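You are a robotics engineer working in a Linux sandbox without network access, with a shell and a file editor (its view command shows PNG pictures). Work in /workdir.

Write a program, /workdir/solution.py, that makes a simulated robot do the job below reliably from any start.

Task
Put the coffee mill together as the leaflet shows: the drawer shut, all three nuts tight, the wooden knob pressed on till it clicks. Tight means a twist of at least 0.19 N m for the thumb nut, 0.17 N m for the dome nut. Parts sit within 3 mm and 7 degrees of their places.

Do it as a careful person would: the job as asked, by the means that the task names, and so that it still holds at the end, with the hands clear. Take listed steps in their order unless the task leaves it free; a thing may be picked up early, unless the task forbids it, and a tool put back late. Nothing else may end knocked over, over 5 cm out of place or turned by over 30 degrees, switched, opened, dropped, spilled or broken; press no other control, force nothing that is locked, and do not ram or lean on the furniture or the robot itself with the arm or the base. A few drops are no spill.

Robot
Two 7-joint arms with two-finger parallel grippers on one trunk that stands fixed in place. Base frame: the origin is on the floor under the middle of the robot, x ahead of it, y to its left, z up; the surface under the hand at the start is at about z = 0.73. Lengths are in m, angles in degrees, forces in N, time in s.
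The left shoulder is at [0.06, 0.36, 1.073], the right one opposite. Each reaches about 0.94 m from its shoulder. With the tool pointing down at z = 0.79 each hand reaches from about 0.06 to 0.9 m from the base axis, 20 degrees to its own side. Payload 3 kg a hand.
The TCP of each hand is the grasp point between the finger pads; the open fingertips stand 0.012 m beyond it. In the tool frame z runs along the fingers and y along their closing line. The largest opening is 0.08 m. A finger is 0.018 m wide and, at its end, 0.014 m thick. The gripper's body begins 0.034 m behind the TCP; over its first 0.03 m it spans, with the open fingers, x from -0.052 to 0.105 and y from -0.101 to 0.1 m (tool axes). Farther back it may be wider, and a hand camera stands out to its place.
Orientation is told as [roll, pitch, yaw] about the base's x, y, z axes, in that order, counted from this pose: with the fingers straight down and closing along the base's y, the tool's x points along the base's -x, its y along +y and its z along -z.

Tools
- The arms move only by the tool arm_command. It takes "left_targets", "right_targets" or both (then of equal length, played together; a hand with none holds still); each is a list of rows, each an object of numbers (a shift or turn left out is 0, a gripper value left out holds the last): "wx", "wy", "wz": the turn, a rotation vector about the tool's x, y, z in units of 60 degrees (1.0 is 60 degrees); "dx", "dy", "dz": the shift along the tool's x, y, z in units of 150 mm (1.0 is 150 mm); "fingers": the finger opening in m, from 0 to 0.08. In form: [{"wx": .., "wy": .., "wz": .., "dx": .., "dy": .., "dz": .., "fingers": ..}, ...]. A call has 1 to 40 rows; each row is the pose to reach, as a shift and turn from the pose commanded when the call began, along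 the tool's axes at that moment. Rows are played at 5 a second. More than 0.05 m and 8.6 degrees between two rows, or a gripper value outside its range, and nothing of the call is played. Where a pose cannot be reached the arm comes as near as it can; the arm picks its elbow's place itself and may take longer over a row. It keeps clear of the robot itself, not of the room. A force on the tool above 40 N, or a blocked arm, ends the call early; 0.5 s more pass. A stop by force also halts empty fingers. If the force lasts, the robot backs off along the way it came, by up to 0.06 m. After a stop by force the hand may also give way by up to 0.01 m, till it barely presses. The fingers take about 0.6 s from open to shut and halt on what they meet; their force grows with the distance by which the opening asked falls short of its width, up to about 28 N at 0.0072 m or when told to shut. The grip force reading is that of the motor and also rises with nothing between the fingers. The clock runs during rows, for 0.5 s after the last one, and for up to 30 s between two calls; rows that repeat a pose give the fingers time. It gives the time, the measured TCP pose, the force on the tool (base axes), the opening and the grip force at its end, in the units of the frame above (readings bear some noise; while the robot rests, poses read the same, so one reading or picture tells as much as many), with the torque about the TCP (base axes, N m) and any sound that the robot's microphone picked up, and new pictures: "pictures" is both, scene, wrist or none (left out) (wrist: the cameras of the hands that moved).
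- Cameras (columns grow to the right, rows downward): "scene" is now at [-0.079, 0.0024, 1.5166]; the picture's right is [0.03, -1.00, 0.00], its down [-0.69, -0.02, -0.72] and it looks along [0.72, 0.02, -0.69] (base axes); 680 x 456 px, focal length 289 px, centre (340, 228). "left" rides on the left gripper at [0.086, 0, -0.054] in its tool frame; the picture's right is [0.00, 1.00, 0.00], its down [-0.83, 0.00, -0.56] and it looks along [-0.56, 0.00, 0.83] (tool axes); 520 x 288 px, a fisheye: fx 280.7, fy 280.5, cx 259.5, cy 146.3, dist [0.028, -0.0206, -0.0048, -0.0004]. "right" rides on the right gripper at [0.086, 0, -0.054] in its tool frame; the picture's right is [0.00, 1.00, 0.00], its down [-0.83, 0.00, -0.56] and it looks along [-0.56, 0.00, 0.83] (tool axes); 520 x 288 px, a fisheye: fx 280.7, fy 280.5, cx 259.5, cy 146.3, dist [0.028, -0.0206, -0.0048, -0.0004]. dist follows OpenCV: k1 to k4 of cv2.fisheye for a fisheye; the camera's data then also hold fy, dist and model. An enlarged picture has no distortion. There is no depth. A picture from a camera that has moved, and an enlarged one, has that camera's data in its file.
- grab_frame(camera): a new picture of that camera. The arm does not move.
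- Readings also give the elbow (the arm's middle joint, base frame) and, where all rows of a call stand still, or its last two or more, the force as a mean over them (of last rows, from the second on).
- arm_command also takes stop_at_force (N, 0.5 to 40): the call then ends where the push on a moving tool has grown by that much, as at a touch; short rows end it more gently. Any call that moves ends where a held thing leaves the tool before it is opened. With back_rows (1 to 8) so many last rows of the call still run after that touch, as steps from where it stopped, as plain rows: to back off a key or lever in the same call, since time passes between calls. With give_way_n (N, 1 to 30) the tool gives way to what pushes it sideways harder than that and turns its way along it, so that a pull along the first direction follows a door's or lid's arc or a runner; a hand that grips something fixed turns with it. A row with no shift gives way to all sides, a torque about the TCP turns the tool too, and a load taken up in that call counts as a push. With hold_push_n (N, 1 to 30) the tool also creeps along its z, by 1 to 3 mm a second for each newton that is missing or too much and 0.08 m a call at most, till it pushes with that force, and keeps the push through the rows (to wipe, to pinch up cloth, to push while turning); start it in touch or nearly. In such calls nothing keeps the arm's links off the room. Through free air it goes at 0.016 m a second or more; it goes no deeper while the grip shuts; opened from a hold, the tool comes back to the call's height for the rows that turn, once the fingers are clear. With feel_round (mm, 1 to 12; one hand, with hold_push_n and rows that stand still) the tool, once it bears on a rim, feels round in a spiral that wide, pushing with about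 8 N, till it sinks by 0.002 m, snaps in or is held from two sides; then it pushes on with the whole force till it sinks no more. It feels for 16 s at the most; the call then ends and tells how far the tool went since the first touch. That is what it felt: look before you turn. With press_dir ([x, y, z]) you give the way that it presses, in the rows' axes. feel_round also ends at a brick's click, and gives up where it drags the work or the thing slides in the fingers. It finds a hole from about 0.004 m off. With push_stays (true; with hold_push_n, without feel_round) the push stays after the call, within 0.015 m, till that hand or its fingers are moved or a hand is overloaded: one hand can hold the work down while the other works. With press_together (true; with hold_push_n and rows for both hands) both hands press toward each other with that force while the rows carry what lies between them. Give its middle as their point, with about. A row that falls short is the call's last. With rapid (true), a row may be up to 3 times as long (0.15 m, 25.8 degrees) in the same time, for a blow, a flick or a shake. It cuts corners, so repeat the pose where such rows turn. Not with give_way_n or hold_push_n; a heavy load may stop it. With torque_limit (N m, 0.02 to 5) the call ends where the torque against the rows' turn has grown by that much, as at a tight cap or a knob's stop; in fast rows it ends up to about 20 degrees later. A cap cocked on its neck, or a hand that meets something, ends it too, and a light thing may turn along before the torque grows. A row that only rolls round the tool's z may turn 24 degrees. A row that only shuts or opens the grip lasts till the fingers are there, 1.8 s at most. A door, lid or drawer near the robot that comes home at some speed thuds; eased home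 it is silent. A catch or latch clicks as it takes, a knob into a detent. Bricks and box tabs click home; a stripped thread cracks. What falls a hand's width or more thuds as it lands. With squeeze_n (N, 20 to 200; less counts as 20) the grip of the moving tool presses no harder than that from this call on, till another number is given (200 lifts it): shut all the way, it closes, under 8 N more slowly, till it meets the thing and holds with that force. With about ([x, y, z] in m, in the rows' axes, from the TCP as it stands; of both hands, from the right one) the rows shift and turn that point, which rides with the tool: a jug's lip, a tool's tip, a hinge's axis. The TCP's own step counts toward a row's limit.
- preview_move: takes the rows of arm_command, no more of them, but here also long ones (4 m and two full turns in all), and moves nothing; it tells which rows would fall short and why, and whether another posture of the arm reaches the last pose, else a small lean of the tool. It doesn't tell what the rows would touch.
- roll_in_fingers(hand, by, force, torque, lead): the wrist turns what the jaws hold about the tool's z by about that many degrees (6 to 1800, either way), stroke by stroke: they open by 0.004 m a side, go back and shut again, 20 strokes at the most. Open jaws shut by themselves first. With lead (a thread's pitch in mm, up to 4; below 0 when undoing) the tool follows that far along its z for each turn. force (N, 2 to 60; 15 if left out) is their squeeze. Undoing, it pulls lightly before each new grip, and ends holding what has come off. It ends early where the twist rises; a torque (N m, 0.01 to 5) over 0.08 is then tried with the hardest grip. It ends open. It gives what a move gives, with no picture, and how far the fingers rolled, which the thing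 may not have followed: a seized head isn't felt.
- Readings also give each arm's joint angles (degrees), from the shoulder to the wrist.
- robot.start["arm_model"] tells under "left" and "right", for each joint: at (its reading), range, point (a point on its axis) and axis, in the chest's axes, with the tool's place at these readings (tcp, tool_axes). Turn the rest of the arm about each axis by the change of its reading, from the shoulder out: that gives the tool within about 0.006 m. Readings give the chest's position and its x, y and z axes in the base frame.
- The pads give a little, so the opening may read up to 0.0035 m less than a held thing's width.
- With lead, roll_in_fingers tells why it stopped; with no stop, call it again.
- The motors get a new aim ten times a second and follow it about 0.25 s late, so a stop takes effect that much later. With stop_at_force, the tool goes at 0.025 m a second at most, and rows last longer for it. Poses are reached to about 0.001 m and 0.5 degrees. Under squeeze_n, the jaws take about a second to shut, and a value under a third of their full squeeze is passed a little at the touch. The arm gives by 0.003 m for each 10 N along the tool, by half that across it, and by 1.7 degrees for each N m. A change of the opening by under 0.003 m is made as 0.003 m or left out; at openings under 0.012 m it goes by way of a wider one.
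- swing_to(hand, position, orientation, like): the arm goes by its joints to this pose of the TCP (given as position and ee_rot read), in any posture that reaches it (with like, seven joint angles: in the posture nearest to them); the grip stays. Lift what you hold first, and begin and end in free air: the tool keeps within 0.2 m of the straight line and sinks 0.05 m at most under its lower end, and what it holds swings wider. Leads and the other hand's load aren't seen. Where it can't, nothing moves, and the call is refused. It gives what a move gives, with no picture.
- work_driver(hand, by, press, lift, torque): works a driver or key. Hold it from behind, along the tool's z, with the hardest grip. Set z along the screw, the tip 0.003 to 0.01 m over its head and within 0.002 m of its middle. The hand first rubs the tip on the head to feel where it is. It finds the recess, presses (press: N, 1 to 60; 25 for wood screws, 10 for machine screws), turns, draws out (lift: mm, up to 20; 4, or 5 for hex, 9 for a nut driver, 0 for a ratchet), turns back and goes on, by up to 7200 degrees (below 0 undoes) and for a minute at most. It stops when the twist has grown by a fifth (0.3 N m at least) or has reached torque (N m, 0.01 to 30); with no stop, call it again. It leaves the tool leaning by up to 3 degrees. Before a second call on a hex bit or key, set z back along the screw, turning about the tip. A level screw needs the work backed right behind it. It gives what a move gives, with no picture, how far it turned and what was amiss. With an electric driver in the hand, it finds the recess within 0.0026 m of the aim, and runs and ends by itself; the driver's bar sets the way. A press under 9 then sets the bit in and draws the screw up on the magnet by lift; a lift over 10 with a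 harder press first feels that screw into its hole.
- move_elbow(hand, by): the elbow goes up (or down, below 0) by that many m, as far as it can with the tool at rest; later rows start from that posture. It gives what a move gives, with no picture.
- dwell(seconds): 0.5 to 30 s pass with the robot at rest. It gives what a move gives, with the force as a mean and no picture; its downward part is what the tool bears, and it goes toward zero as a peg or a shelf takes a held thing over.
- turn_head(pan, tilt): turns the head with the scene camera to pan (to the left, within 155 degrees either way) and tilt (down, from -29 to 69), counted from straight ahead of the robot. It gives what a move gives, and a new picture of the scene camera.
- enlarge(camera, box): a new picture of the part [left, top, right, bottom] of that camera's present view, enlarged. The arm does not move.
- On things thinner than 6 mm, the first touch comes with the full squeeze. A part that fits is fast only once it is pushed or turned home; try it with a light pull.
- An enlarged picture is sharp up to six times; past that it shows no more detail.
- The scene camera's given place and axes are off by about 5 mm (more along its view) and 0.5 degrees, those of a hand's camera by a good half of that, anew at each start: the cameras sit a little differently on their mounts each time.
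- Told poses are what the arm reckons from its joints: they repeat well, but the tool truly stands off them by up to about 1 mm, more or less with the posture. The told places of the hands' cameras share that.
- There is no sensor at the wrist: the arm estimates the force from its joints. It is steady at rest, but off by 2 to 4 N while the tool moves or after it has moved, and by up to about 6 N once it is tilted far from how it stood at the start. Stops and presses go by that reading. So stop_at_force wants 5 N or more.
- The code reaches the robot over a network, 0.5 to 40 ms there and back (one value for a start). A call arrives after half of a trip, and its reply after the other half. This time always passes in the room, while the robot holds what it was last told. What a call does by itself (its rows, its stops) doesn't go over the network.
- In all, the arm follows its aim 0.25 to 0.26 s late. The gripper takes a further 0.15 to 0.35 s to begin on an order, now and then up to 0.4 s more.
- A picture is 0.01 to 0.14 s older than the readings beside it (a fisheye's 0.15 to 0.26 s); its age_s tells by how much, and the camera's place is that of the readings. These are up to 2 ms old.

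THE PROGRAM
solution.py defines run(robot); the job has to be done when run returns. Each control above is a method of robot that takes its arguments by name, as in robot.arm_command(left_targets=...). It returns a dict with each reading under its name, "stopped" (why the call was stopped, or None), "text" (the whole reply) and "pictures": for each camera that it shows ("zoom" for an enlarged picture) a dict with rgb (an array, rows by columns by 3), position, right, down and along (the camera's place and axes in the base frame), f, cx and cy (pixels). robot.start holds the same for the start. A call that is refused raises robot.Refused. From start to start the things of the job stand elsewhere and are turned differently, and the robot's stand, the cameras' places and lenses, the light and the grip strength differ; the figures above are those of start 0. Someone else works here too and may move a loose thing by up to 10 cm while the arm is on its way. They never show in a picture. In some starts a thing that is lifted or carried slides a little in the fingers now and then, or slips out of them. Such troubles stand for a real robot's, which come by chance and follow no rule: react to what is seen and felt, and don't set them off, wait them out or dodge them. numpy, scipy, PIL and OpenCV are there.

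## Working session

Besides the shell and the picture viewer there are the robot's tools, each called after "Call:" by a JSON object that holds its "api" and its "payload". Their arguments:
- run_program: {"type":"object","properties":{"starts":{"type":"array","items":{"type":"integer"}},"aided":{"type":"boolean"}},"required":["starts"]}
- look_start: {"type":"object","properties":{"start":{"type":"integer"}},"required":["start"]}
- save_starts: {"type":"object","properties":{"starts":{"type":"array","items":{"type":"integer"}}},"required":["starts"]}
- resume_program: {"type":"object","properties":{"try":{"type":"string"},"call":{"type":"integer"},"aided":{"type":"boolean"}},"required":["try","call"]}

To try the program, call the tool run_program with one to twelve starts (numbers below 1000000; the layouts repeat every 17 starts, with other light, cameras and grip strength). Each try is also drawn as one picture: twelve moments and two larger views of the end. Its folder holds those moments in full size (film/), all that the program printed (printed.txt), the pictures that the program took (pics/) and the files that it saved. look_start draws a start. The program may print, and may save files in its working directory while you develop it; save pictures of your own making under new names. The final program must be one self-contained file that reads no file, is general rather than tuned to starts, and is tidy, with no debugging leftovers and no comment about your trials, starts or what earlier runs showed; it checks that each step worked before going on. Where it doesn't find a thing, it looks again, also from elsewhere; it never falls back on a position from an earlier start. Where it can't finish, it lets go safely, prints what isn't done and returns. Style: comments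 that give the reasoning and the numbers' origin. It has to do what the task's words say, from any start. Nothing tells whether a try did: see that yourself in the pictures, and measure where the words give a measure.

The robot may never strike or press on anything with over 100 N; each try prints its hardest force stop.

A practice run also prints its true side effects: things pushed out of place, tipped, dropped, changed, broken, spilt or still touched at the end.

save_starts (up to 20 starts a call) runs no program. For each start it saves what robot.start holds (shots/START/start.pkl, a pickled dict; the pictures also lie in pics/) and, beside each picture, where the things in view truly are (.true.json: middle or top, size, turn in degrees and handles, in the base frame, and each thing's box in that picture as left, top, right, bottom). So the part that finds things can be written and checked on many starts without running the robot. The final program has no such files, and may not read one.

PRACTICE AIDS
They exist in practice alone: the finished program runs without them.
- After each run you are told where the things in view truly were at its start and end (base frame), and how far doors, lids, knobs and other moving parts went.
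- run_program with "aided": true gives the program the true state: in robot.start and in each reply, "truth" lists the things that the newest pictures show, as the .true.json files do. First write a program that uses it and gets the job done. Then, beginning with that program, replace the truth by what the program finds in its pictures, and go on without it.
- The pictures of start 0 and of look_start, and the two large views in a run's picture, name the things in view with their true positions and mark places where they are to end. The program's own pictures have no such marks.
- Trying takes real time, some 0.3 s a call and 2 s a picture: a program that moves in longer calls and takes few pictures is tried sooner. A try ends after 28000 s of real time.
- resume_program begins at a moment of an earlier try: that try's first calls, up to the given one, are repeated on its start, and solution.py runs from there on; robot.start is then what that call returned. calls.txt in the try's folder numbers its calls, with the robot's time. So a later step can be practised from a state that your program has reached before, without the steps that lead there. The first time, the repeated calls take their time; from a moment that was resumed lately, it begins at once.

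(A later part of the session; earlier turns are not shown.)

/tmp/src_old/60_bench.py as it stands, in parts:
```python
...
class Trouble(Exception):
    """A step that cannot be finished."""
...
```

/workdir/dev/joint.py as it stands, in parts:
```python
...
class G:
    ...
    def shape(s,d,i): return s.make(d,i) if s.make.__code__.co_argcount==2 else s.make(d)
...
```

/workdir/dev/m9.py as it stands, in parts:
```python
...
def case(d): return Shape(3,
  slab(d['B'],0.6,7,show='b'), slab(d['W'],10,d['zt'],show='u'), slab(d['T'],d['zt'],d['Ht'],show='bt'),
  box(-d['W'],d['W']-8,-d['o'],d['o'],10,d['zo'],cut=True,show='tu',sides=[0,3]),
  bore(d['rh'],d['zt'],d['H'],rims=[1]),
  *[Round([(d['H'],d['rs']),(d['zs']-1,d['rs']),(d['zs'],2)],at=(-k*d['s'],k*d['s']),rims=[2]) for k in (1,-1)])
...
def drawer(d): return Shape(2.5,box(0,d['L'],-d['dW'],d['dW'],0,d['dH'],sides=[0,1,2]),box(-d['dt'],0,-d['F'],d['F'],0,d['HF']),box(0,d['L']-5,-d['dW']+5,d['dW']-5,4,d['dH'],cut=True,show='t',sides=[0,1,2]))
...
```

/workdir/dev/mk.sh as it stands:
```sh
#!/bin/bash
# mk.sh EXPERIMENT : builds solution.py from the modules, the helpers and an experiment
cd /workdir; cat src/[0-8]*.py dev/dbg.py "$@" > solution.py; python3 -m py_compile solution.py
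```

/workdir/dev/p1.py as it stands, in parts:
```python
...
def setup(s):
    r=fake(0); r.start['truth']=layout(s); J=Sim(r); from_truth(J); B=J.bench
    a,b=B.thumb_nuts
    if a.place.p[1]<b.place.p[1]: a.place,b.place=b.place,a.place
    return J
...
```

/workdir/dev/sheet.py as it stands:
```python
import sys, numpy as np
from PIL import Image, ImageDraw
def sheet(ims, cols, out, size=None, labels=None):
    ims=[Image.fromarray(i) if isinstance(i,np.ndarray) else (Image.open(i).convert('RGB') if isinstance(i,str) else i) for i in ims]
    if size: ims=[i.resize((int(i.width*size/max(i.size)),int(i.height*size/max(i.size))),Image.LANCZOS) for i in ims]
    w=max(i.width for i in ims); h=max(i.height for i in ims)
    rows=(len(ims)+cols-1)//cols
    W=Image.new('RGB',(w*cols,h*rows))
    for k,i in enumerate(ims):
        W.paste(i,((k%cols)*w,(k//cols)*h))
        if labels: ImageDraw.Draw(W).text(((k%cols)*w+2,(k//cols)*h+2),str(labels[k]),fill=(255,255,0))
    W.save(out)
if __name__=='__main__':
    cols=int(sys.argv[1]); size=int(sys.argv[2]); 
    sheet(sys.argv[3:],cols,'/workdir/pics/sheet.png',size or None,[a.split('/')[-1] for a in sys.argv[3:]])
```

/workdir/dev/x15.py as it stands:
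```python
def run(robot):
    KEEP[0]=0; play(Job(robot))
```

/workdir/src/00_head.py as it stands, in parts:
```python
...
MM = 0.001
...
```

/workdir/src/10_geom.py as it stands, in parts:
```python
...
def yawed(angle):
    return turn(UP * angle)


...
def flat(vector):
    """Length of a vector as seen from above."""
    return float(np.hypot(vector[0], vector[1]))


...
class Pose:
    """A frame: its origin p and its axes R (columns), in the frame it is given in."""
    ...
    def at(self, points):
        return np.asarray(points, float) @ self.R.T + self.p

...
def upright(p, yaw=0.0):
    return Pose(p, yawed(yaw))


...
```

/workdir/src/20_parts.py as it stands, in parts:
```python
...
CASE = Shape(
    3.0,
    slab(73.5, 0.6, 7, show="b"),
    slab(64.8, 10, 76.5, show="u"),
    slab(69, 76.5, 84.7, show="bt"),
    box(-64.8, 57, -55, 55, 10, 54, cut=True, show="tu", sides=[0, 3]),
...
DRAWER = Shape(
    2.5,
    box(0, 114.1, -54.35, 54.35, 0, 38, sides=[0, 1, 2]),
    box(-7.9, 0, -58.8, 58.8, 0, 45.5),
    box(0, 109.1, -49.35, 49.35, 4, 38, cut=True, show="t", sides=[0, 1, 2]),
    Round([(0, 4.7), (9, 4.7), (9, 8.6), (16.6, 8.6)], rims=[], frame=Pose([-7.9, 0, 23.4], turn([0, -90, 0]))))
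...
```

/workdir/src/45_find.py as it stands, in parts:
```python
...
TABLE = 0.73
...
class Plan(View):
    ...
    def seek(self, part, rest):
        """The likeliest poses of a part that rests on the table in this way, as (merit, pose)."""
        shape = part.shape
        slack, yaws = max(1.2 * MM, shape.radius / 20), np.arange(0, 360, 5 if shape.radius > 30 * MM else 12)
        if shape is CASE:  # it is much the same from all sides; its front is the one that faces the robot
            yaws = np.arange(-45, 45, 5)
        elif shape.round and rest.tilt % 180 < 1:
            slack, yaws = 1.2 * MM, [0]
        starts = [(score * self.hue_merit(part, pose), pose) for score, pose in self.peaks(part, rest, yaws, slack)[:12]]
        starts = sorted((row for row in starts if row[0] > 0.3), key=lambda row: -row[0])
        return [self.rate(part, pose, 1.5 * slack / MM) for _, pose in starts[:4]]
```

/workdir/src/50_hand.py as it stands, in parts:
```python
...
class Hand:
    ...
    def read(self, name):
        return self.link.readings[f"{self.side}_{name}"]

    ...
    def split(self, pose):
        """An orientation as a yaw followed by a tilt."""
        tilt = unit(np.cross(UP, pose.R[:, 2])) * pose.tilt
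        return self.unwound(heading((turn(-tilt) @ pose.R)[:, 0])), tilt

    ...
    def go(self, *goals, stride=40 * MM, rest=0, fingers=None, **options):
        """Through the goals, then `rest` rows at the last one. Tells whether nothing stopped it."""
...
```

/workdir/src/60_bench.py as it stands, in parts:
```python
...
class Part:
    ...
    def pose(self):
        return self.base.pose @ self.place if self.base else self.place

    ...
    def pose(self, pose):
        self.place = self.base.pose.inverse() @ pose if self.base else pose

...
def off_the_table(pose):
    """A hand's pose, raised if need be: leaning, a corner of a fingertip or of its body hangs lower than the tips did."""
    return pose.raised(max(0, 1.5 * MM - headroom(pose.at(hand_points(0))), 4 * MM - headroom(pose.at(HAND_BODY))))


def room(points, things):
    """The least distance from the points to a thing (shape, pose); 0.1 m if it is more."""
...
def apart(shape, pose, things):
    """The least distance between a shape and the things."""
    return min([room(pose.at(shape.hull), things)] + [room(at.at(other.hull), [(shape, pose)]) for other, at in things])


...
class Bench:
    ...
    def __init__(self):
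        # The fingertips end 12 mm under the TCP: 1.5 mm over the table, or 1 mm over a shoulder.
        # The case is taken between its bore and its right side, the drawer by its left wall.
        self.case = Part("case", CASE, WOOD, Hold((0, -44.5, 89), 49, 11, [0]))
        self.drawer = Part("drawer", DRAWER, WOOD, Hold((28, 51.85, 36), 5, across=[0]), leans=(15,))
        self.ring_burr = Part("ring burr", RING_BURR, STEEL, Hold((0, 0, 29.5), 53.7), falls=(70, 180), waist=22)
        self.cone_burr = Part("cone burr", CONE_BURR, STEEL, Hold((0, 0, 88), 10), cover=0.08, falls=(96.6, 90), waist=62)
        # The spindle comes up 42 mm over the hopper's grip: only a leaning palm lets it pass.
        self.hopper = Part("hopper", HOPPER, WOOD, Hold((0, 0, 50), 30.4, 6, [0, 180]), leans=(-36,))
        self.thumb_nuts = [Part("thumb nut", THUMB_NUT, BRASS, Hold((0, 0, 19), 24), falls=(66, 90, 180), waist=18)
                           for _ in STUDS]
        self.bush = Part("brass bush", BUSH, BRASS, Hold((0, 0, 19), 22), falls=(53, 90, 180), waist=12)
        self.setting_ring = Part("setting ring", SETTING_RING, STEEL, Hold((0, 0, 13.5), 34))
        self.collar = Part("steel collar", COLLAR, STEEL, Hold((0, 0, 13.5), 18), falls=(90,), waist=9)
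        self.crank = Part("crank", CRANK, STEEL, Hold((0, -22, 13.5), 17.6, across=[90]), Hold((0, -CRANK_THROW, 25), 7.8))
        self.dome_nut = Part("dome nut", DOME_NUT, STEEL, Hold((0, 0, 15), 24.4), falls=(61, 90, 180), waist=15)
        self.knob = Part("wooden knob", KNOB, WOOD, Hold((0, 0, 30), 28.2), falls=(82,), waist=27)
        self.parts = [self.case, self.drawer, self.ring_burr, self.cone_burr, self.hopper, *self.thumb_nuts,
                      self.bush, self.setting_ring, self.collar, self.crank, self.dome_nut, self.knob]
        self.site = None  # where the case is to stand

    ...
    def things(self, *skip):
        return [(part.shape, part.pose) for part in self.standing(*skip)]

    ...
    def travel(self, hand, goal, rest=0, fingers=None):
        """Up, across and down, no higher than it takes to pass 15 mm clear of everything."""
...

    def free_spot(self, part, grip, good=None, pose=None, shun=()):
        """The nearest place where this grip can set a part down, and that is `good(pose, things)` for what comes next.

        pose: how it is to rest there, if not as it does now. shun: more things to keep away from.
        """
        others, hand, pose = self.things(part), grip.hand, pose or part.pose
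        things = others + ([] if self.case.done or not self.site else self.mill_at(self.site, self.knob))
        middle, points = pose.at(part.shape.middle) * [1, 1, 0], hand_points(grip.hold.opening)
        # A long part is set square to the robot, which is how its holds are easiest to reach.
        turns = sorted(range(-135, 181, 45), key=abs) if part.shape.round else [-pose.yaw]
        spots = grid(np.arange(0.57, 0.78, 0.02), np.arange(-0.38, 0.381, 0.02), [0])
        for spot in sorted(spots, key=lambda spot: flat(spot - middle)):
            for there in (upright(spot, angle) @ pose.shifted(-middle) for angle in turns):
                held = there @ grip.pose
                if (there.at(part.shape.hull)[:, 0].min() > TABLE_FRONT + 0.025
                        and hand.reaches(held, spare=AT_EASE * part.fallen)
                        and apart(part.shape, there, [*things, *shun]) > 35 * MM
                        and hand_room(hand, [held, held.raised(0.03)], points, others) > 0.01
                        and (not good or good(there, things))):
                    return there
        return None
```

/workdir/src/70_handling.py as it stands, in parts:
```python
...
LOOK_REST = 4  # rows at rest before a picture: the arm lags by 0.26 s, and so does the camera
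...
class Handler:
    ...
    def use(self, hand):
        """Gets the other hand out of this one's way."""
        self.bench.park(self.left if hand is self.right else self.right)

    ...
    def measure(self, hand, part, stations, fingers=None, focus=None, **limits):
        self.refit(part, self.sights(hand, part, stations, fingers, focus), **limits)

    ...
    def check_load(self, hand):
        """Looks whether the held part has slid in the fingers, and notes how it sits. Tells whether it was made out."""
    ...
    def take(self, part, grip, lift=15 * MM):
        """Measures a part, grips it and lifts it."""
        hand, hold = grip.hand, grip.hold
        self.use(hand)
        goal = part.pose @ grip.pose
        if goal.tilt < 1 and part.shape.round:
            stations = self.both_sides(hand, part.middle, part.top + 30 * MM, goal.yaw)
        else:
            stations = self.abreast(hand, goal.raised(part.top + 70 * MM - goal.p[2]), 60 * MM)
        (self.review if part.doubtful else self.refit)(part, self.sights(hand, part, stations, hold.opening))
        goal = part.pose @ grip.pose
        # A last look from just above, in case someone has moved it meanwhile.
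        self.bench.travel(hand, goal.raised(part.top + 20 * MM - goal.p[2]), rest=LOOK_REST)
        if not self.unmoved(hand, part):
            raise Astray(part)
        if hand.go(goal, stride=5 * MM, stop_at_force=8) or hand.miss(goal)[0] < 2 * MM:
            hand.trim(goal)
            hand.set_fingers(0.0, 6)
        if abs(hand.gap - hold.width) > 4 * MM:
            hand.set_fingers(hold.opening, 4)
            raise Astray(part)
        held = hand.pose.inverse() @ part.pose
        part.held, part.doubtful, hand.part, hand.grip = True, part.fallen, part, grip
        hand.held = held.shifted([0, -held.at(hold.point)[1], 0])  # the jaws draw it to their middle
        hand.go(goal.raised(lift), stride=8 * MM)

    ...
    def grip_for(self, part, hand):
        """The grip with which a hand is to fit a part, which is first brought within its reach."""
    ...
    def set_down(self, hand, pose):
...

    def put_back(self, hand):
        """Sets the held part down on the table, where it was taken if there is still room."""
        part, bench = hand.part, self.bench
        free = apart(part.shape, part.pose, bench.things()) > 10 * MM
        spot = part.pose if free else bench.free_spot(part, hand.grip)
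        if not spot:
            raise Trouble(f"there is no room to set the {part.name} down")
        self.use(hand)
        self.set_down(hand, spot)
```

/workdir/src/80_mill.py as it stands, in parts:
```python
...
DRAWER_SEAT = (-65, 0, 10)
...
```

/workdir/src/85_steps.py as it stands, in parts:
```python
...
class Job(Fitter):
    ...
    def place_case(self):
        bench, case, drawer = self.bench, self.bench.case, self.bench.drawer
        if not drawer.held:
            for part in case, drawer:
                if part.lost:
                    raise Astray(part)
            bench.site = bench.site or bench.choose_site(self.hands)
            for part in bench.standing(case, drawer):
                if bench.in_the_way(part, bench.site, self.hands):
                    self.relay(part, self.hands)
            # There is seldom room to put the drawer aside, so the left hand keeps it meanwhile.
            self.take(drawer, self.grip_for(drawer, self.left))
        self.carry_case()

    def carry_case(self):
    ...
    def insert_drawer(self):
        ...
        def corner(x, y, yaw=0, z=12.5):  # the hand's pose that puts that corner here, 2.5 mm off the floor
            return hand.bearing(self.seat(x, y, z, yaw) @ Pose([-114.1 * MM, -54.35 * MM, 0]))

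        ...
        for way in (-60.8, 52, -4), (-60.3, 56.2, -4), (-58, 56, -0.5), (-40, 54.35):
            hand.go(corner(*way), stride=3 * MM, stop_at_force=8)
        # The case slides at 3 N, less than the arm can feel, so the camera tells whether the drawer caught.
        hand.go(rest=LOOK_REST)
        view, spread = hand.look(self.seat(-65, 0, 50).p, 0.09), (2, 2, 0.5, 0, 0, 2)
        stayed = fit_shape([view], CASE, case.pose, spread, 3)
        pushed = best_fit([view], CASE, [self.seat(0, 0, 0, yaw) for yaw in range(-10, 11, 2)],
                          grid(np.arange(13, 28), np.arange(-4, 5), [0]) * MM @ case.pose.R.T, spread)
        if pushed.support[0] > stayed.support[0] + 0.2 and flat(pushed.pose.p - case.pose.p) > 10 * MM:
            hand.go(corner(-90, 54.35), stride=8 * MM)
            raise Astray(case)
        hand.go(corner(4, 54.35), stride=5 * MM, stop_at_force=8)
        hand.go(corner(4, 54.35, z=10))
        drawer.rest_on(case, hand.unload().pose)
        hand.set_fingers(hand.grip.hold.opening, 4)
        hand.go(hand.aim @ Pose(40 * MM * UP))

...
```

```bash
cd /workdir/runs/046_start8; ls v03*.jpg v05[4-6]*; python3 ../../dev/sheet.py 3 420 v030* v031* v032* v033* v054* v055*; cd /workdir; grep -h -A2 "load.*drawer" runs/04[456]_start*/printed.txt | grep "fit.*case" | sed 's/.*d\[/d[/' | paste - - | cut -c1-110
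```

```text
v030_held.jpg
v031_case.jpg
v032_case.jpg
v033_recover.jpg
v034_case.jpg
v035_case.jpg
v036_recover.jpg
v037_plan.jpg
v038_plan.jpg
v039_plan.jpg
v054_held.jpg
v055_case.jpg
v056_case.jpg
d[-1.74, 1.43, -1.0] sup[0.97]	d[-3.28, -1.32, -0.94] sup[0.81]
d[-1.99, 1.58, -1.09] sup[0.96]	d[-3.38, -1.27, -0.9] sup[0.68]
d[-1.7, 1.34, -1.04] sup[0.95]	d[-0.76, 0.12, -0.42] sup[0.22]
d[-1.83, 1.48, -1.25] sup[0.97]	d[-3.32, -1.17, -1.03] sup[0.67]
d[-0.34, 0.24, -1.32] sup[0.76]	d[-1.98, -1.82, -1.29] sup[0.69]
d[-1.58, 0.84, -0.85] sup[0.9]	d[-2.03, 0.2, -0.79] sup[0.58]
d[0.15, 1.23, -1.15] sup[0.94]	d[-0.8, -0.33, -0.0] sup[0.48]
d[-1.08, 0.47, -1.31] sup[0.51]	d[-0.63, 0.36, -1.69] sup[0.54]
d[0.26, 0.53, -1.25] sup[0.71]	d[-2.18, -0.34, -1.56] sup[0.95]
d[-0.95, 1.72, -0.87] sup[1.0]	d[-1.94, -1.18, 0.01] sup[0.5]
d[0.58, -0.02, -1.34] sup[0.76]	d[-0.41, -0.64, -1.6] sup[0.9]
d[-0.03, 0.4, -1.2] sup[0.71]	d[-1.26, -1.09, -1.44] sup[0.91]
d[-0.55, 0.75, -1.11] sup[0.67]	d[-0.74, -0.35, -1.53] sup[0.88]
d[-0.81, 0.82, -0.83] sup[0.7]	d[-1.58, 0.78, -1.38] sup[0.92]
d[0.63, -0.65, -0.14] sup[0.92]	d[-2.18, 0.54, -0.33] sup[0.88]
d[-1.51, 1.68, -1.02] sup[1.0]	d[-3.0, -0.99, -0.86] sup[0.73]
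d[0.32, 0.13, -0.26] sup[0.11]	d[-0.56, 0.22, -0.22] sup[0.63]
d[0.34, -0.65, -0.23] sup[0.08]	d[0.55, 0.71, -0.01] sup[0.51]
d[0.49, 0.82, -0.53] sup[0.45]	d[0.73, 1.05, -0.66] sup[0.32]
d[-0.75, 0.09, -0.68] sup[0.94]	d[-0.1, 0.26, -0.07] sup[0.4]
d[1.3, 1.51, -1.18] sup[0.91]	d[-0.15, 0.14, 0.01] sup[0.55]
d[-0.68, 0.31, -1.16] sup[0.61]	d[0.48, 0.64, -0.34] sup[0.18]
d[0.01, 0.81, -1.44] sup[0.8]	d[0.28, 0.67, -1.14] sup[0.21]
d[-1.52, 1.33, -0.98] sup[0.93]	d[0.32, 0.34, 0.06] sup[0.32]
d[-0.81, 0.86, -1.44] sup[0.5]	d[-0.07, -0.16, -0.16] sup[0.12]
d[-2.45, 1.78, -1.09] sup[0.93]	d[0.06, 0.2, 0.0] sup[0.35]
d[1.23, 0.25, 0.78] sup[0.51]	d[0.37, 0.53, 0.02] sup[0.57]
d[-0.22, -0.34, 0.03] sup[0.23]	d[-0.23, 0.01, -0.16] sup[0.4]
```

View /workdir/pics/sheet.png

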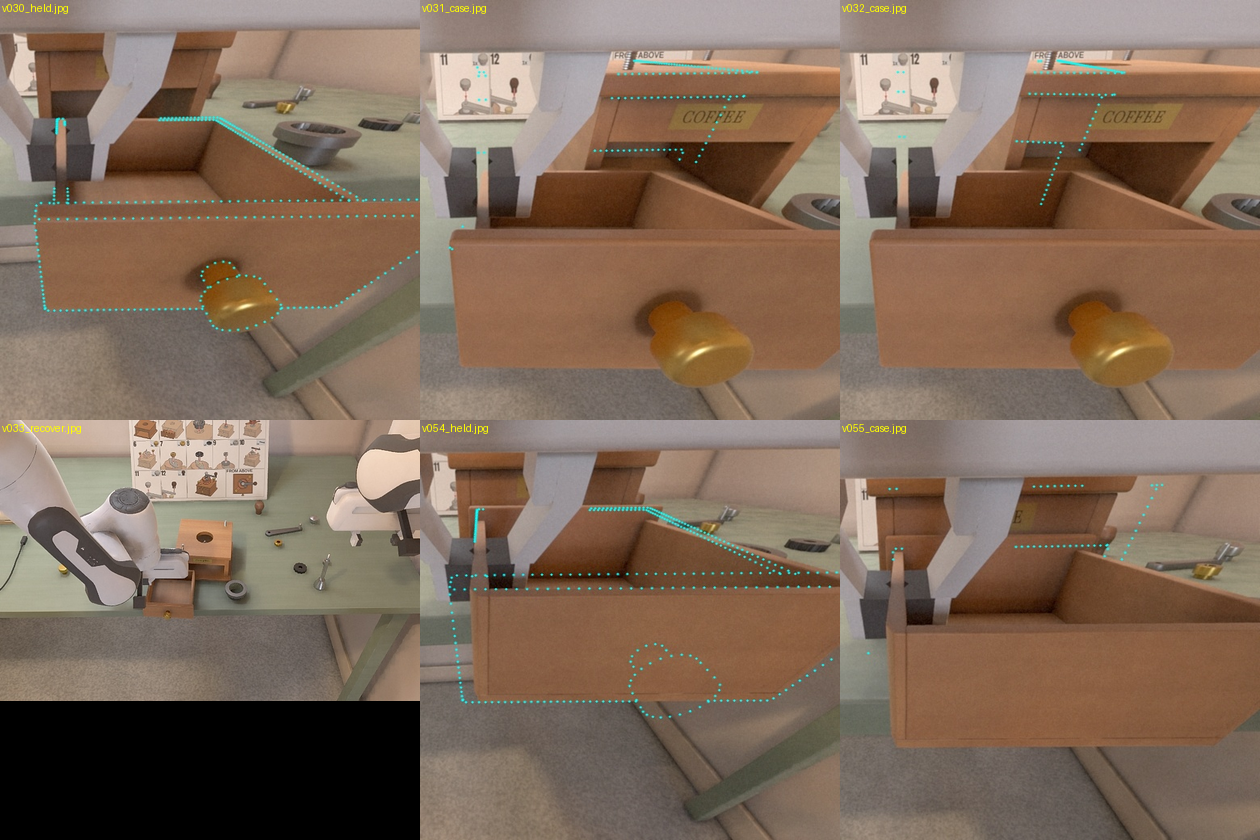

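```bash
cd /workdir; python3 - <<'E'
p='src/45_find.py'; s=open(p).read()
old='''        if shape is CASE:  # it is much the same from all sides; its front is the one that faces the robot
            yaws = np.arange(-45, 45, 5)
'''
new='''        # Case and drawer are much the same from behind; their front is the side that faces the robot.
        if shape in (CASE, DRAWER):
            yaws = np.arange(-45, 45, 5) if shape is CASE else np.arange(-90, 90, 5)
'''
assert old in s; s=s.replace(old,new); open(p,'w').write(s)

p='src/70_handling.py'; s=open(p).read()
old='''        goal = part.pose @ grip.pose
        # A last look'''
new='''        found = part.pose @ grip.pose
        goal = off_the_table(Pose(found.p, yawed(found.yaw - goal.yaw) @ goal.R))  # the lean stays as planned
        # A last look'''
assert old in s; s=s.replace(old,new); open(p,'w').write(s)

p='src/60_bench.py'; s=open(p).read()
s=s.replace("falls=(61, 90, 180), waist=15","falls=(61, 90, 151, 180), waist=15"); open(p,'w').write(s)

p='src/85_steps.py'; s=open(p).read()
old='''        if not drawer.held:
            self.take(drawer, self.grip_for(drawer, hand))
        drawer.goal = Pose(np.array(DRAWER_SEAT) * MM)
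        self.carry_case()  # it may have been moved since
        self.use(hand)
        self.measure(hand, case, [corner(54, 54, z=142), corner(4, 54, z=122)])
        self.bench.travel(hand, corner(-90, 52, -4), rest=LOOK_REST)
        self.check_load(hand)
'''
new='''        def check_grip():  # the pads cover 12 mm of its wall, and it is to go out over the table's edge
            hand.go(rest=LOOK_REST)
            if not self.check_load(hand) or hand.held.at(hand.grip.hold.point)[2] < -5 * MM:
                self.put_back(hand)
                raise Trouble("the drawer has slid in the fingers")

        if not drawer.held:
            self.take(drawer, self.grip_for(drawer, hand))
        drawer.goal = Pose(np.array(DRAWER_SEAT) * MM)
        self.carry_case()  # it may have been moved since
        self.use(hand)
        check_grip()
        self.measure(hand, case, [corner(54, 54, z=142), corner(4, 54, z=122)])
        self.bench.travel(hand, corner(-90, 52, -4))
        check_grip()
'''
assert old in s; s=s.replace(old,new)
old='''        if pushed.support[0] > stayed.support[0] + 0.2 and flat(pushed.pose.p - case.pose.p) > 10 * MM:
'''
new='''        caught = pushed.support[0] > stayed.support[0] + 0.2 and flat(pushed.pose.p - case.pose.p) > 10 * MM
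        if caught or stayed.support[0] < 0.3:
'''
assert old in s; s=s.replace(old,new); open(p,'w').write(s)
E
grep -h "load.*drawer" runs/04[456]_start*/printed.txt | cut -c1-150 | tail -30
```

```text
  load[16] drawer seen d [0.34, 0.04, -0.64] [0.25, -0.25, 0.16] [0.79, 0.84] across 1.57   gap 0.0046
  load[16] drawer seen d [-0.1, 0.36, -0.86] [0.07, -0.38, -0.31] [0.8, 0.84] across 1.52   gap 0.0048
  load[16] drawer seen d [-0.08, 0.19, 0.05] [0.29, -0.04, -0.22] [0.77, 0.73] across 0.59   gap 0.0046
  load[16] drawer seen d [-0.12, 0.2, 0.1] [0.2, -0.16, -0.19] [0.83, 0.83] across 0.72   gap 0.0046
  load[16] drawer seen d [-0.19, 0.24, -0.11] [0.46, -0.43, -0.23] [0.79, 0.79] across 1.35   gap 0.0047
  load[26] drawer seen d [-0.25, 0.19, -0.96] [0.07, -0.59, -0.15] [0.76, 0.81] across 1.56   gap 0.0048
  load[43] drawer seen d [-0.03, 0.24, -0.47] [0.26, -0.07, 0.13] [0.79, 0.79] across 1.39   gap 0.0046
  load[26] drawer seen d [-0.23, 0.15, 0.05] [0.3, -0.09, -0.17] [0.84, 0.84] across 0.58   gap 0.0048
  load[26] drawer seen d [0.1, 0.16, -0.2] [0.35, -0.22, 0.12] [0.81, 0.8] across 0.99   gap 0.0046
  load[26] drawer seen d [0.54, 0.03, -0.14] [-0.23, -0.08, 0.23] [0.82, 0.82] across 0.98   gap 0.0046
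  load[26] drawer seen d [-0.27, 0.2, -0.62] [0.16, -0.53, -0.03] [0.81, 0.8] across 1.22   gap 0.0047
  load[39] drawer seen d [-0.28, 0.19, -0.65] [0.16, -0.51, -0.03] [0.8, 0.8] across 1.25   gap 0.0047
  load[50] drawer seen d [-0.29, 0.2, -0.62] [0.18, -0.48, -0.01] [0.82, 0.81] across 1.26   gap 0.0047
  load[61] drawer seen d [-0.28, 0.21, -0.61] [0.16, -0.44, -0.03] [0.8, 0.8] across 1.22   gap 0.0047
  load[67] drawer seen d [-0.28, 0.2, -0.57] [0.18, -0.43, -0.02] [0.78, 0.79] across 1.17   gap 0.0047
  load[26] drawer seen d [0.05, 0.2, 0.06] [0.17, 0.28, -0.11] [0.78, 0.78] across 0.80   gap 0.0047
  load[26] drawer seen d [-2.65, 0.57, -2.17] [-0.03, 9.17, -0.85] [0.4, 0.62] across 26.86 SLID  gap 0.0046
  load[37] drawer seen d [0.36, 0.11, -0.31] [0.06, -0.53, 0.1] [0.65, 0.7] across 1.11   gap 0.0046
  load[48] drawer seen d [-4.05, 0.13, 1.48] [0.86, 1.86, 0.45] [0.41, 0.75] across 5.71 SLID  gap 0.0044
  load[26] drawer seen d [-0.15, 0.29, -1.34] [-0.04, -0.73, -0.29] [0.84, 0.51, 0.5, 0.52, 0.72] across 2.03   gap 0.0048
  load[43] drawer seen d [-0.03, 0.3, -1.0] [0.23, -0.35, -0.17] [0.84, 0.78, 0.5, 0.47, 0.54] across 2.01   gap 0.0046
  load[26] drawer seen d [-0.02, 0.13, -0.14] [0.28, -0.1, -0.05] [0.82, 0.8, 0.48, 0.54, 0.75] across 0.66   gap 0.0048
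  load[26] drawer seen d [-0.33, 0.2, 0.02] [0.23, -0.03, 0.07] [0.82, 0.8, 0.49, 0.56, 0.58] across 0.52   gap 0.0046
  load[26] drawer seen d [0.08, 0.34, -0.78] [-0.02, -0.22, -0.17] [0.84, 0.67, 0.52, 0.5, 0.56] across 1.46   gap 0.0046
  load[26] drawer seen d [-0.08, 0.12, -0.98] [0.1, -0.58, -0.03] [0.79, 0.77, 0.42, 0.46, 0.48] across 1.73   gap 0.0047
  load[26] drawer seen d [-0.26, 0.37, 0.17] [0.4, 0.26, -0.36] [0.83, 0.83, 0.53, 0.53, 0.49] across 1.10   gap 0.0047
  load[30] drawer seen d [-5.03, 0.32, -16.53] [0.33, -3.34, -0.05] [0.8, 0.78, 0.62, 0.41, 0.5] across 28.26 SLID  gap 0.004
  load[44] drawer seen d [23.59, -0.14, -10.65] [-0.07, -18.63, -0.14] [0.33, 0.58, 0.43, 0.64, 0.33] across 38.26   gap 0.005
  load[54] drawer seen d [2.6, 0.08, -5.53] [0.01, -5.13, -0.12] [0.49, 0.35, 0.46, 0.44, 0.51] across 9.64   gap 0.0046
```

```bash
cd /workdir; cat > dev/p3.py <<'E'
exec(open('/workdir/dev/p1.py').read().split("if __name__")[0])
for s in range(17):
    J=setup(s); B=J.bench; J.place_case(); t=time.process_time()
    d=B.drawer; free=apart(d.shape,d.pose,B.things())
    sp=B.free_spot(d,J.left.grip)
    print(s,f'{free*1000:.0f}',sp and (np.round(sp.p[:2],2).tolist(),round(sp.yaw)),f'{time.process_time()-t:.1f}s',flush=True)
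E
OMP_NUM_THREADS=1 python3 dev/p3.py; grep -h "Trying again" -B3 runs/046_start10/printed.txt | head -8 | cut -c1-200; grep -h "T ring burr" runs/046_start10/printed.txt | head -2
```

```text
0 -19 None 0.3s
1 -28 None 0.3s
2 -28 None 0.3s
3 11 None 0.3s
4 21 None 0.3s
5 -1 None 0.3s
6 -32 None 0.3s
7 7 None 0.3s
8 -14 None 0.3s
9 6 ([0.59, 0.22], 0) 0.0s
10 -3 ([0.59, 0.2], 0) 0.0s
11 -21 ([0.71, 0.36], 0) 0.2s
12 -28 None 0.3s
13 20 ([0.63, 0.2], 0) 0.0s
14 -28 None 0.3s
15 -2 None 0.3s
16 2 None 0.3s
  fit[14] ring (574.05,-162.83,730.02 r[0.0, 0.0, -0.0]) d[-0.28, 0.44, 4.02] sup[0.06]
  fit[15] ring (600.13,-134.70,715.54 r[0.0, 0.0, -0.0]) d[-0.19, -1.43, -0.46] sup[0.02]
  fit[16] ring (601.05,-154.02,730.00 r[0.0, 0.01, -0.0]) d[-1.06, -0.44, 0.0] sup[0.18, 0.08, 0.06, 0.15, 0.05] mount (-0.80,0.07,0.89 r[0.07, -0.16, -0.11])
Trying again: the ring burr was not where it should be.
--
TOPPLED dome nut lean 35
   T dome nut [0.769, -0.329, 0.741] yaw 3.0 tilt 0 [0.73, 0.753]
== state t0 call 226 t 362.6 cpu 90
   T ring burr [0.636, -0.171, 0.742] yaw 14.0 tilt 0 [0.73, 0.754]
```

```bash
cd /workdir; python3 - <<'E'
p='src/60_bench.py'; s=open(p).read()
s=s.replace('''    def free_spot(self, part, grip, good=None, pose=None, shun=()):
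''','''    def free_spot(self, part, grip, good=None, pose=None, shun=(), margin=35 * MM):
''')
s=s.replace('''[*things, *shun]) > 35 * MM''','''[*things, *shun]) > margin''')
s=s.replace('''        turns = sorted(range(-135, 181, 45), key=abs) if part.shape.round else [-pose.yaw]
''','''        turns = sorted(range(-135, 181, 45), key=abs) if part.shape.round else np.array([0, 25, -25]) - pose.yaw
''')
open(p,'w').write(s)
E
cat > dev/p3.py <<'E'
exec(open('/workdir/dev/p1.py').read().split("if __name__")[0])
for s in range(17):
    J=setup(s); B=J.bench; J.place_case(); t=time.process_time()
    d=B.drawer; free=apart(d.shape,d.pose,B.things()); B.case.done=True
    out=[]
    for m in (35,20,8):
        sp=B.free_spot(d,J.left.grip,margin=m*MM); out.append(sp and (np.round(sp.p[:2],2).tolist(),round(sp.yaw)))
    print(s,f'{free*1000:.0f}',out,f'{time.process_time()-t:.1f}s',flush=True)
E
OMP_NUM_THREADS=1 python3 dev/p3.py
```

```text
0 -19 [([0.65, 0.36], 25), ([0.65, 0.34], 25), ([0.63, 0.24], 0)] 0.8s
1 -28 [([0.69, 0.36], 25), ([0.69, 0.34], 25), ([0.67, 0.32], 25)] 1.4s
2 -28 [None, None, None] 2.0s
3 11 [None, None, ([0.63, 0.18], 0)] 1.3s
4 21 [None, ([0.61, 0.2], 0), ([0.61, 0.2], 0)] 0.7s
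5 -1 [([0.69, 0.4], -25), ([0.69, 0.38], -25), ([0.65, 0.18], 25)] 0.9s
6 -32 [None, ([0.71, 0.26], 25), ([0.61, 0.24], 0)] 1.0s
7 7 [([0.67, 0.36], 25), ([0.63, 0.2], 0), ([0.59, 0.18], 0)] 0.4s
8 -14 [None, ([0.59, 0.24], 0), ([0.61, 0.22], 0)] 0.7s
9 6 [([0.59, 0.22], 0), ([0.61, 0.2], 0), ([0.61, 0.2], 0)] 0.1s
10 -3 [([0.59, 0.2], 0), ([0.59, 0.2], 0), ([0.59, 0.18], 0)] 0.1s
11 -21 [([0.71, 0.36], 0), ([0.69, 0.34], 0), ([0.59, 0.18], 0)] 1.1s
12 -28 [None, None, ([0.59, 0.2], 0)] 1.5s
13 20 [([0.63, 0.2], 0), ([0.63, 0.2], 0), ([0.63, 0.18], 0)] 0.0s
14 -28 [([0.59, 0.36], 25), ([0.61, 0.38], 0), ([0.61, 0.2], 0)] 1.1s
15 -2 [None, ([0.63, 0.2], 0), ([0.63, 0.2], 0)] 0.7s
16 2 [None, ([0.67, 0.22], 0), ([0.67, 0.2], 0)] 0.7s
```

```bash
cd /workdir; python3 - <<'E'
p='src/70_handling.py'; s=open(p).read()
i=s.index('    def put_back(self, hand):')
s=s[:i]+'''    def spot_for(self, hand):
        """A pose on the table for the held part: where it was taken if there is still room. None if there is none."""
        part, bench = hand.part, self.bench
        pose = part.pose if part.fallen else upright([*part.pose.p[:2], TABLE], part.pose.yaw)
        if apart(part.shape, pose, bench.things()) > 10 * MM:
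            return pose
        return bench.free_spot(part, hand.grip, pose=pose) or bench.free_spot(part, hand.grip, pose=pose, margin=8 * MM)

    def put_back(self, hand):
        spot = self.spot_for(hand)
        if not spot:
            raise Trouble(f"there is no room to set the {hand.part.name} down")
        self.use(hand)
        self.set_down(hand, spot)
'''
open(p,'w').write(s)
p='src/85_steps.py'; s=open(p).read()
old='''            if not self.check_load(hand) or hand.held.at(hand.grip.hold.point)[2] < -5 * MM:
                self.put_back(hand)
'''
new='''            firm = self.check_load(hand) and hand.held.at(hand.grip.hold.point)[2] > -5 * MM
            if not firm and self.spot_for(hand):
                self.put_back(hand)
'''
assert old in s; s=s.replace(old,new); open(p,'w').write(s)
E
for s in 0 5 6 8 10 11 13 15; do echo -n "$s: "; grep -h "elbow right" runs/046_start$s/printed.txt | sed 's/.*right \[[^,]*, \([^,]*\),.*->.*/\1/' | sort -n | head -1; done; grep -h -i "hardest\|KEY" runs/046_start*/printed.txt | cut -c1-160 | sort | uniq -c | sort -rn | head -20
```

```text
0: -0.41
5: -0.43
6: -0.43
8: -0.43
10: -0.46
11: -0.46
13: -0.42
15: -0.44
```

```bash
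cd /workdir; for s in 6 13; do echo == $s; grep -v "elbow\|fit\[" runs/046_start$s/printed.txt | awk '/topple cone/{f=1} /OK cone|topple wooden|topple brass/{f=0} f' | cut -c1-190 | head -32; done; echo == 15;  grep -v "elbow" runs/046_start15/printed.txt | grep -B6 -A4 "setting ring was not" | cut -c1-170 | head -16
```

```text
== 6
#21 topple cone burr
  take cone burr right t318 (606.88,-282.73,818.00 r[0.0, 0.0, 23.04])
  taken gap 0.0099 35.3
TOPPLED cone burr lean -45
   T cone burr [0.631, -0.283, 0.739] yaw 34.0 tilt 96 [0.714, 0.764]
== state t1 call 213 t 342.1 cpu 65
Trying again: the cone burr was not where it should be.
  RECOVER t342 call 213
   T cone burr [0.631, -0.283, 0.739] yaw 34.0 tilt 96 [0.714, 0.764]
  survey t356 ['cone burr 54 tilt 90', 'brass bush 4 tilt 0']
  take cone burr right t356 (638.53,-280.35,747.11 r[0.0, 42.0, 36.34])
  STOP r t388 (635.80,-278.80,744.40 r[-0.2, 50.5, 35.5]) F[-2.8, -1.7, -0.8] T[0.08, 0.28, 0.04] gap 0.0257 0.1 stopped in row 9 (right hand): the force on the tool changed by as much as wa
Trying again: the cone burr was not where it should be.
  RECOVER t389 call 240
   T cone burr [0.631, -0.283, 0.739] yaw 34.0 tilt 96 [0.714, 0.764]
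  survey t404 ['cone burr 56 tilt 97', 'brass bush 4 tilt 0']
  take cone burr right t404 (636.48,-281.11,747.11 r[0.0, 42.0, 37.1])
  taken gap 0.009 34.8
  load[69] cone burr seen d [4.45, 0.41, -2.57] [0.01, -15.37, -0.06] [0.7, 0.68, 0.67, 0.75, 0.73] across 20.50 SLID  gap 0.009
  STOP r t453 (591.10,-259.10,794.90 r[0.2, -41.8, 172.0]) F[-2.8, -1.8, -3.2] T[0.46, -0.07, -0.25] gap 0.009 35.6 stopped in row 9 (right hand): the force on the tool changed by as much as
  STOP r t454 (591.40,-259.40,795.10 r[0.5, -40.3, 171.8]) F[-3.3, -0.8, -2.9] T[0.24, -0.04, -0.09] gap 0.009 35.1 stopped in row 3 (right hand): the force on the tool changed by as much as
  lowered cone burr: 4.46 above, F [-3.3, -0.8, -2.9]
  take cone burr right t458 (596.94,-260.75,818.00 r[0.0, 0.0, 25.47])
  taken gap 0.0096 35.1
  load[76] cone burr seen d [0.62, 0.05, 0.84] [-0.21, -1.66, -0.02] [0.75, 0.84, 0.89, 0.58, 0.65] across 1.23   gap 0.0096
  lowered cone burr: -0.00 above, F [-1.1, -1.0, 3.6]
   T cone burr [0.598, -0.261, 0.787] yaw 190.0 tilt 0 [0.73, 0.844]
== 13
#22 topple cone burr
  take cone burr right t450 (620.85,-280.36,818.00 r[0.0, 0.0, 23.08])
  taken gap 0.0097 29.4
TOPPLED cone burr lean -45
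   T cone burr [0.636, -0.265, 0.739] yaw 39.0 tilt 96 [0.714, 0.764]
== state t2 call 299 t 473.9 cpu 82
Trying again: the cone burr was not where it should be.
  RECOVER t474 call 299
   T cone burr [0.636, -0.265, 0.739] yaw 39.0 tilt 96 [0.714, 0.764]
  survey t488 ['cone burr 56 tilt 97']
  take cone burr right t488 (641.54,-263.10,747.11 r[0.0, 42.0, 39.68])
  taken gap 0.0092 30.2
  load[91] cone burr seen d [0.52, 0.45, 0.36] [0.09, -3.44, -0.56] [0.79, 0.8, 0.74, 0.74, 0.71] across 6.43 SLID  gap 0.0092
  STOP r t528 (609.10,-246.10,793.00 r[-0.4, -47.8, 84.9]) F[4.5, -3.3, 2.0] T[0.26, 0.22, 0.37] gap 0.0092 30.3 stopped in row 8 (right hand): the force on the tool changed by as much as wa
  lowered cone burr: 0.61 above, F [4.5, -3.3, 2.0]
  take cone burr right t532 (609.34,-244.60,818.00 r[0.0, 0.0, 26.86])
  taken gap 0.0097 30.0
  load[98] cone burr seen d [-0.07, 0.29, 4.03] [0.19, -3.68, 0.03] [0.91, 0.7, 0.8, 0.71, 0.71] across 2.81 SLID  gap 0.0097
  STOP r t559 (612.10,-241.70,818.70 r[0.5, 2.6, 27.3]) F[0.6, 1.3, 1.6] T[0.04, 0.23, 0.1] gap 0.0097 30.4 stopped in row 9 (right hand): the force on the tool changed by as much as was ask
  STOP r t560 (613.50,-240.80,818.60 r[-0.2, 3.1, 26.9]) F[1.2, 1.8, 0.2] T[-0.01, 0.1, 0.04] gap 0.0097 30.6 stopped in row 3 (right hand): the force on the tool changed by as much as was a
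  lowered cone burr: 4.50 above, F [1.2, 1.8, 0.2]
   T cone burr [0.608, -0.243, 0.787] yaw 103.0 tilt 0 [0.73, 0.844]
                                                                                                                                                                                              
== 15
   T wooden knob [0.735, -0.246, 0.743] yaw 121.0 tilt 83 [0.722, 0.763]
  survey t505 ['wooden knob 20 tilt 82']
  take setting ring right t505 (715.33,-263.17,751.98 r[-0.0, 35.0, 38.26])
  fit[79] setting (713.22,-264.19,730.33 r[0.0, 0.0, 0.0]) d[0.6, -0.89, 0.33] sup[0.82, 0.8]
  fit[80] setting (713.22,-264.19,730.34 r[0.0, 0.0, 0.0]) d[0.59, 1.11, 0.34] sup[0.82, 0.79]
  fit[81] setting (713.21,-264.13,729.91 r[0.0, 0.0, 0.0]) d[-0.01, 0.06, -0.42] sup[0.82]
Trying again: the setting ring was not where it should be.
  RECOVER t529 call 337
   T setting ring [0.692, -0.239, 0.734] yaw 35.0 tilt 0 [0.73, 0.738]
  survey t544 ['wooden knob 20 tilt 82']
  take setting ring right t544 (692.10,-239.87,743.50 r[0.0, 0.0, 10.76])
--
  fit[97] knob (709.42,-260.48,731.13 r[0.0, 0.0, 164.66]) d[-0.9, -0.26, 1.13] sup[0.92]
  taken gap 0.0255 44.2
  load[98] wooden knob seen d [-0.41, 0.14, 0.79] [0.5, -1.78, 0.06] [0.97, 0.91, 0.94, 0.95, 0.98] across 0.56   gap 0.0255
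  lowered wooden knob: 0.10 above, F [0.2, -0.9, 2.9]
```

```bash
cd /workdir; dev/mk.sh dev/x15.py
```

```text
(no output)
```

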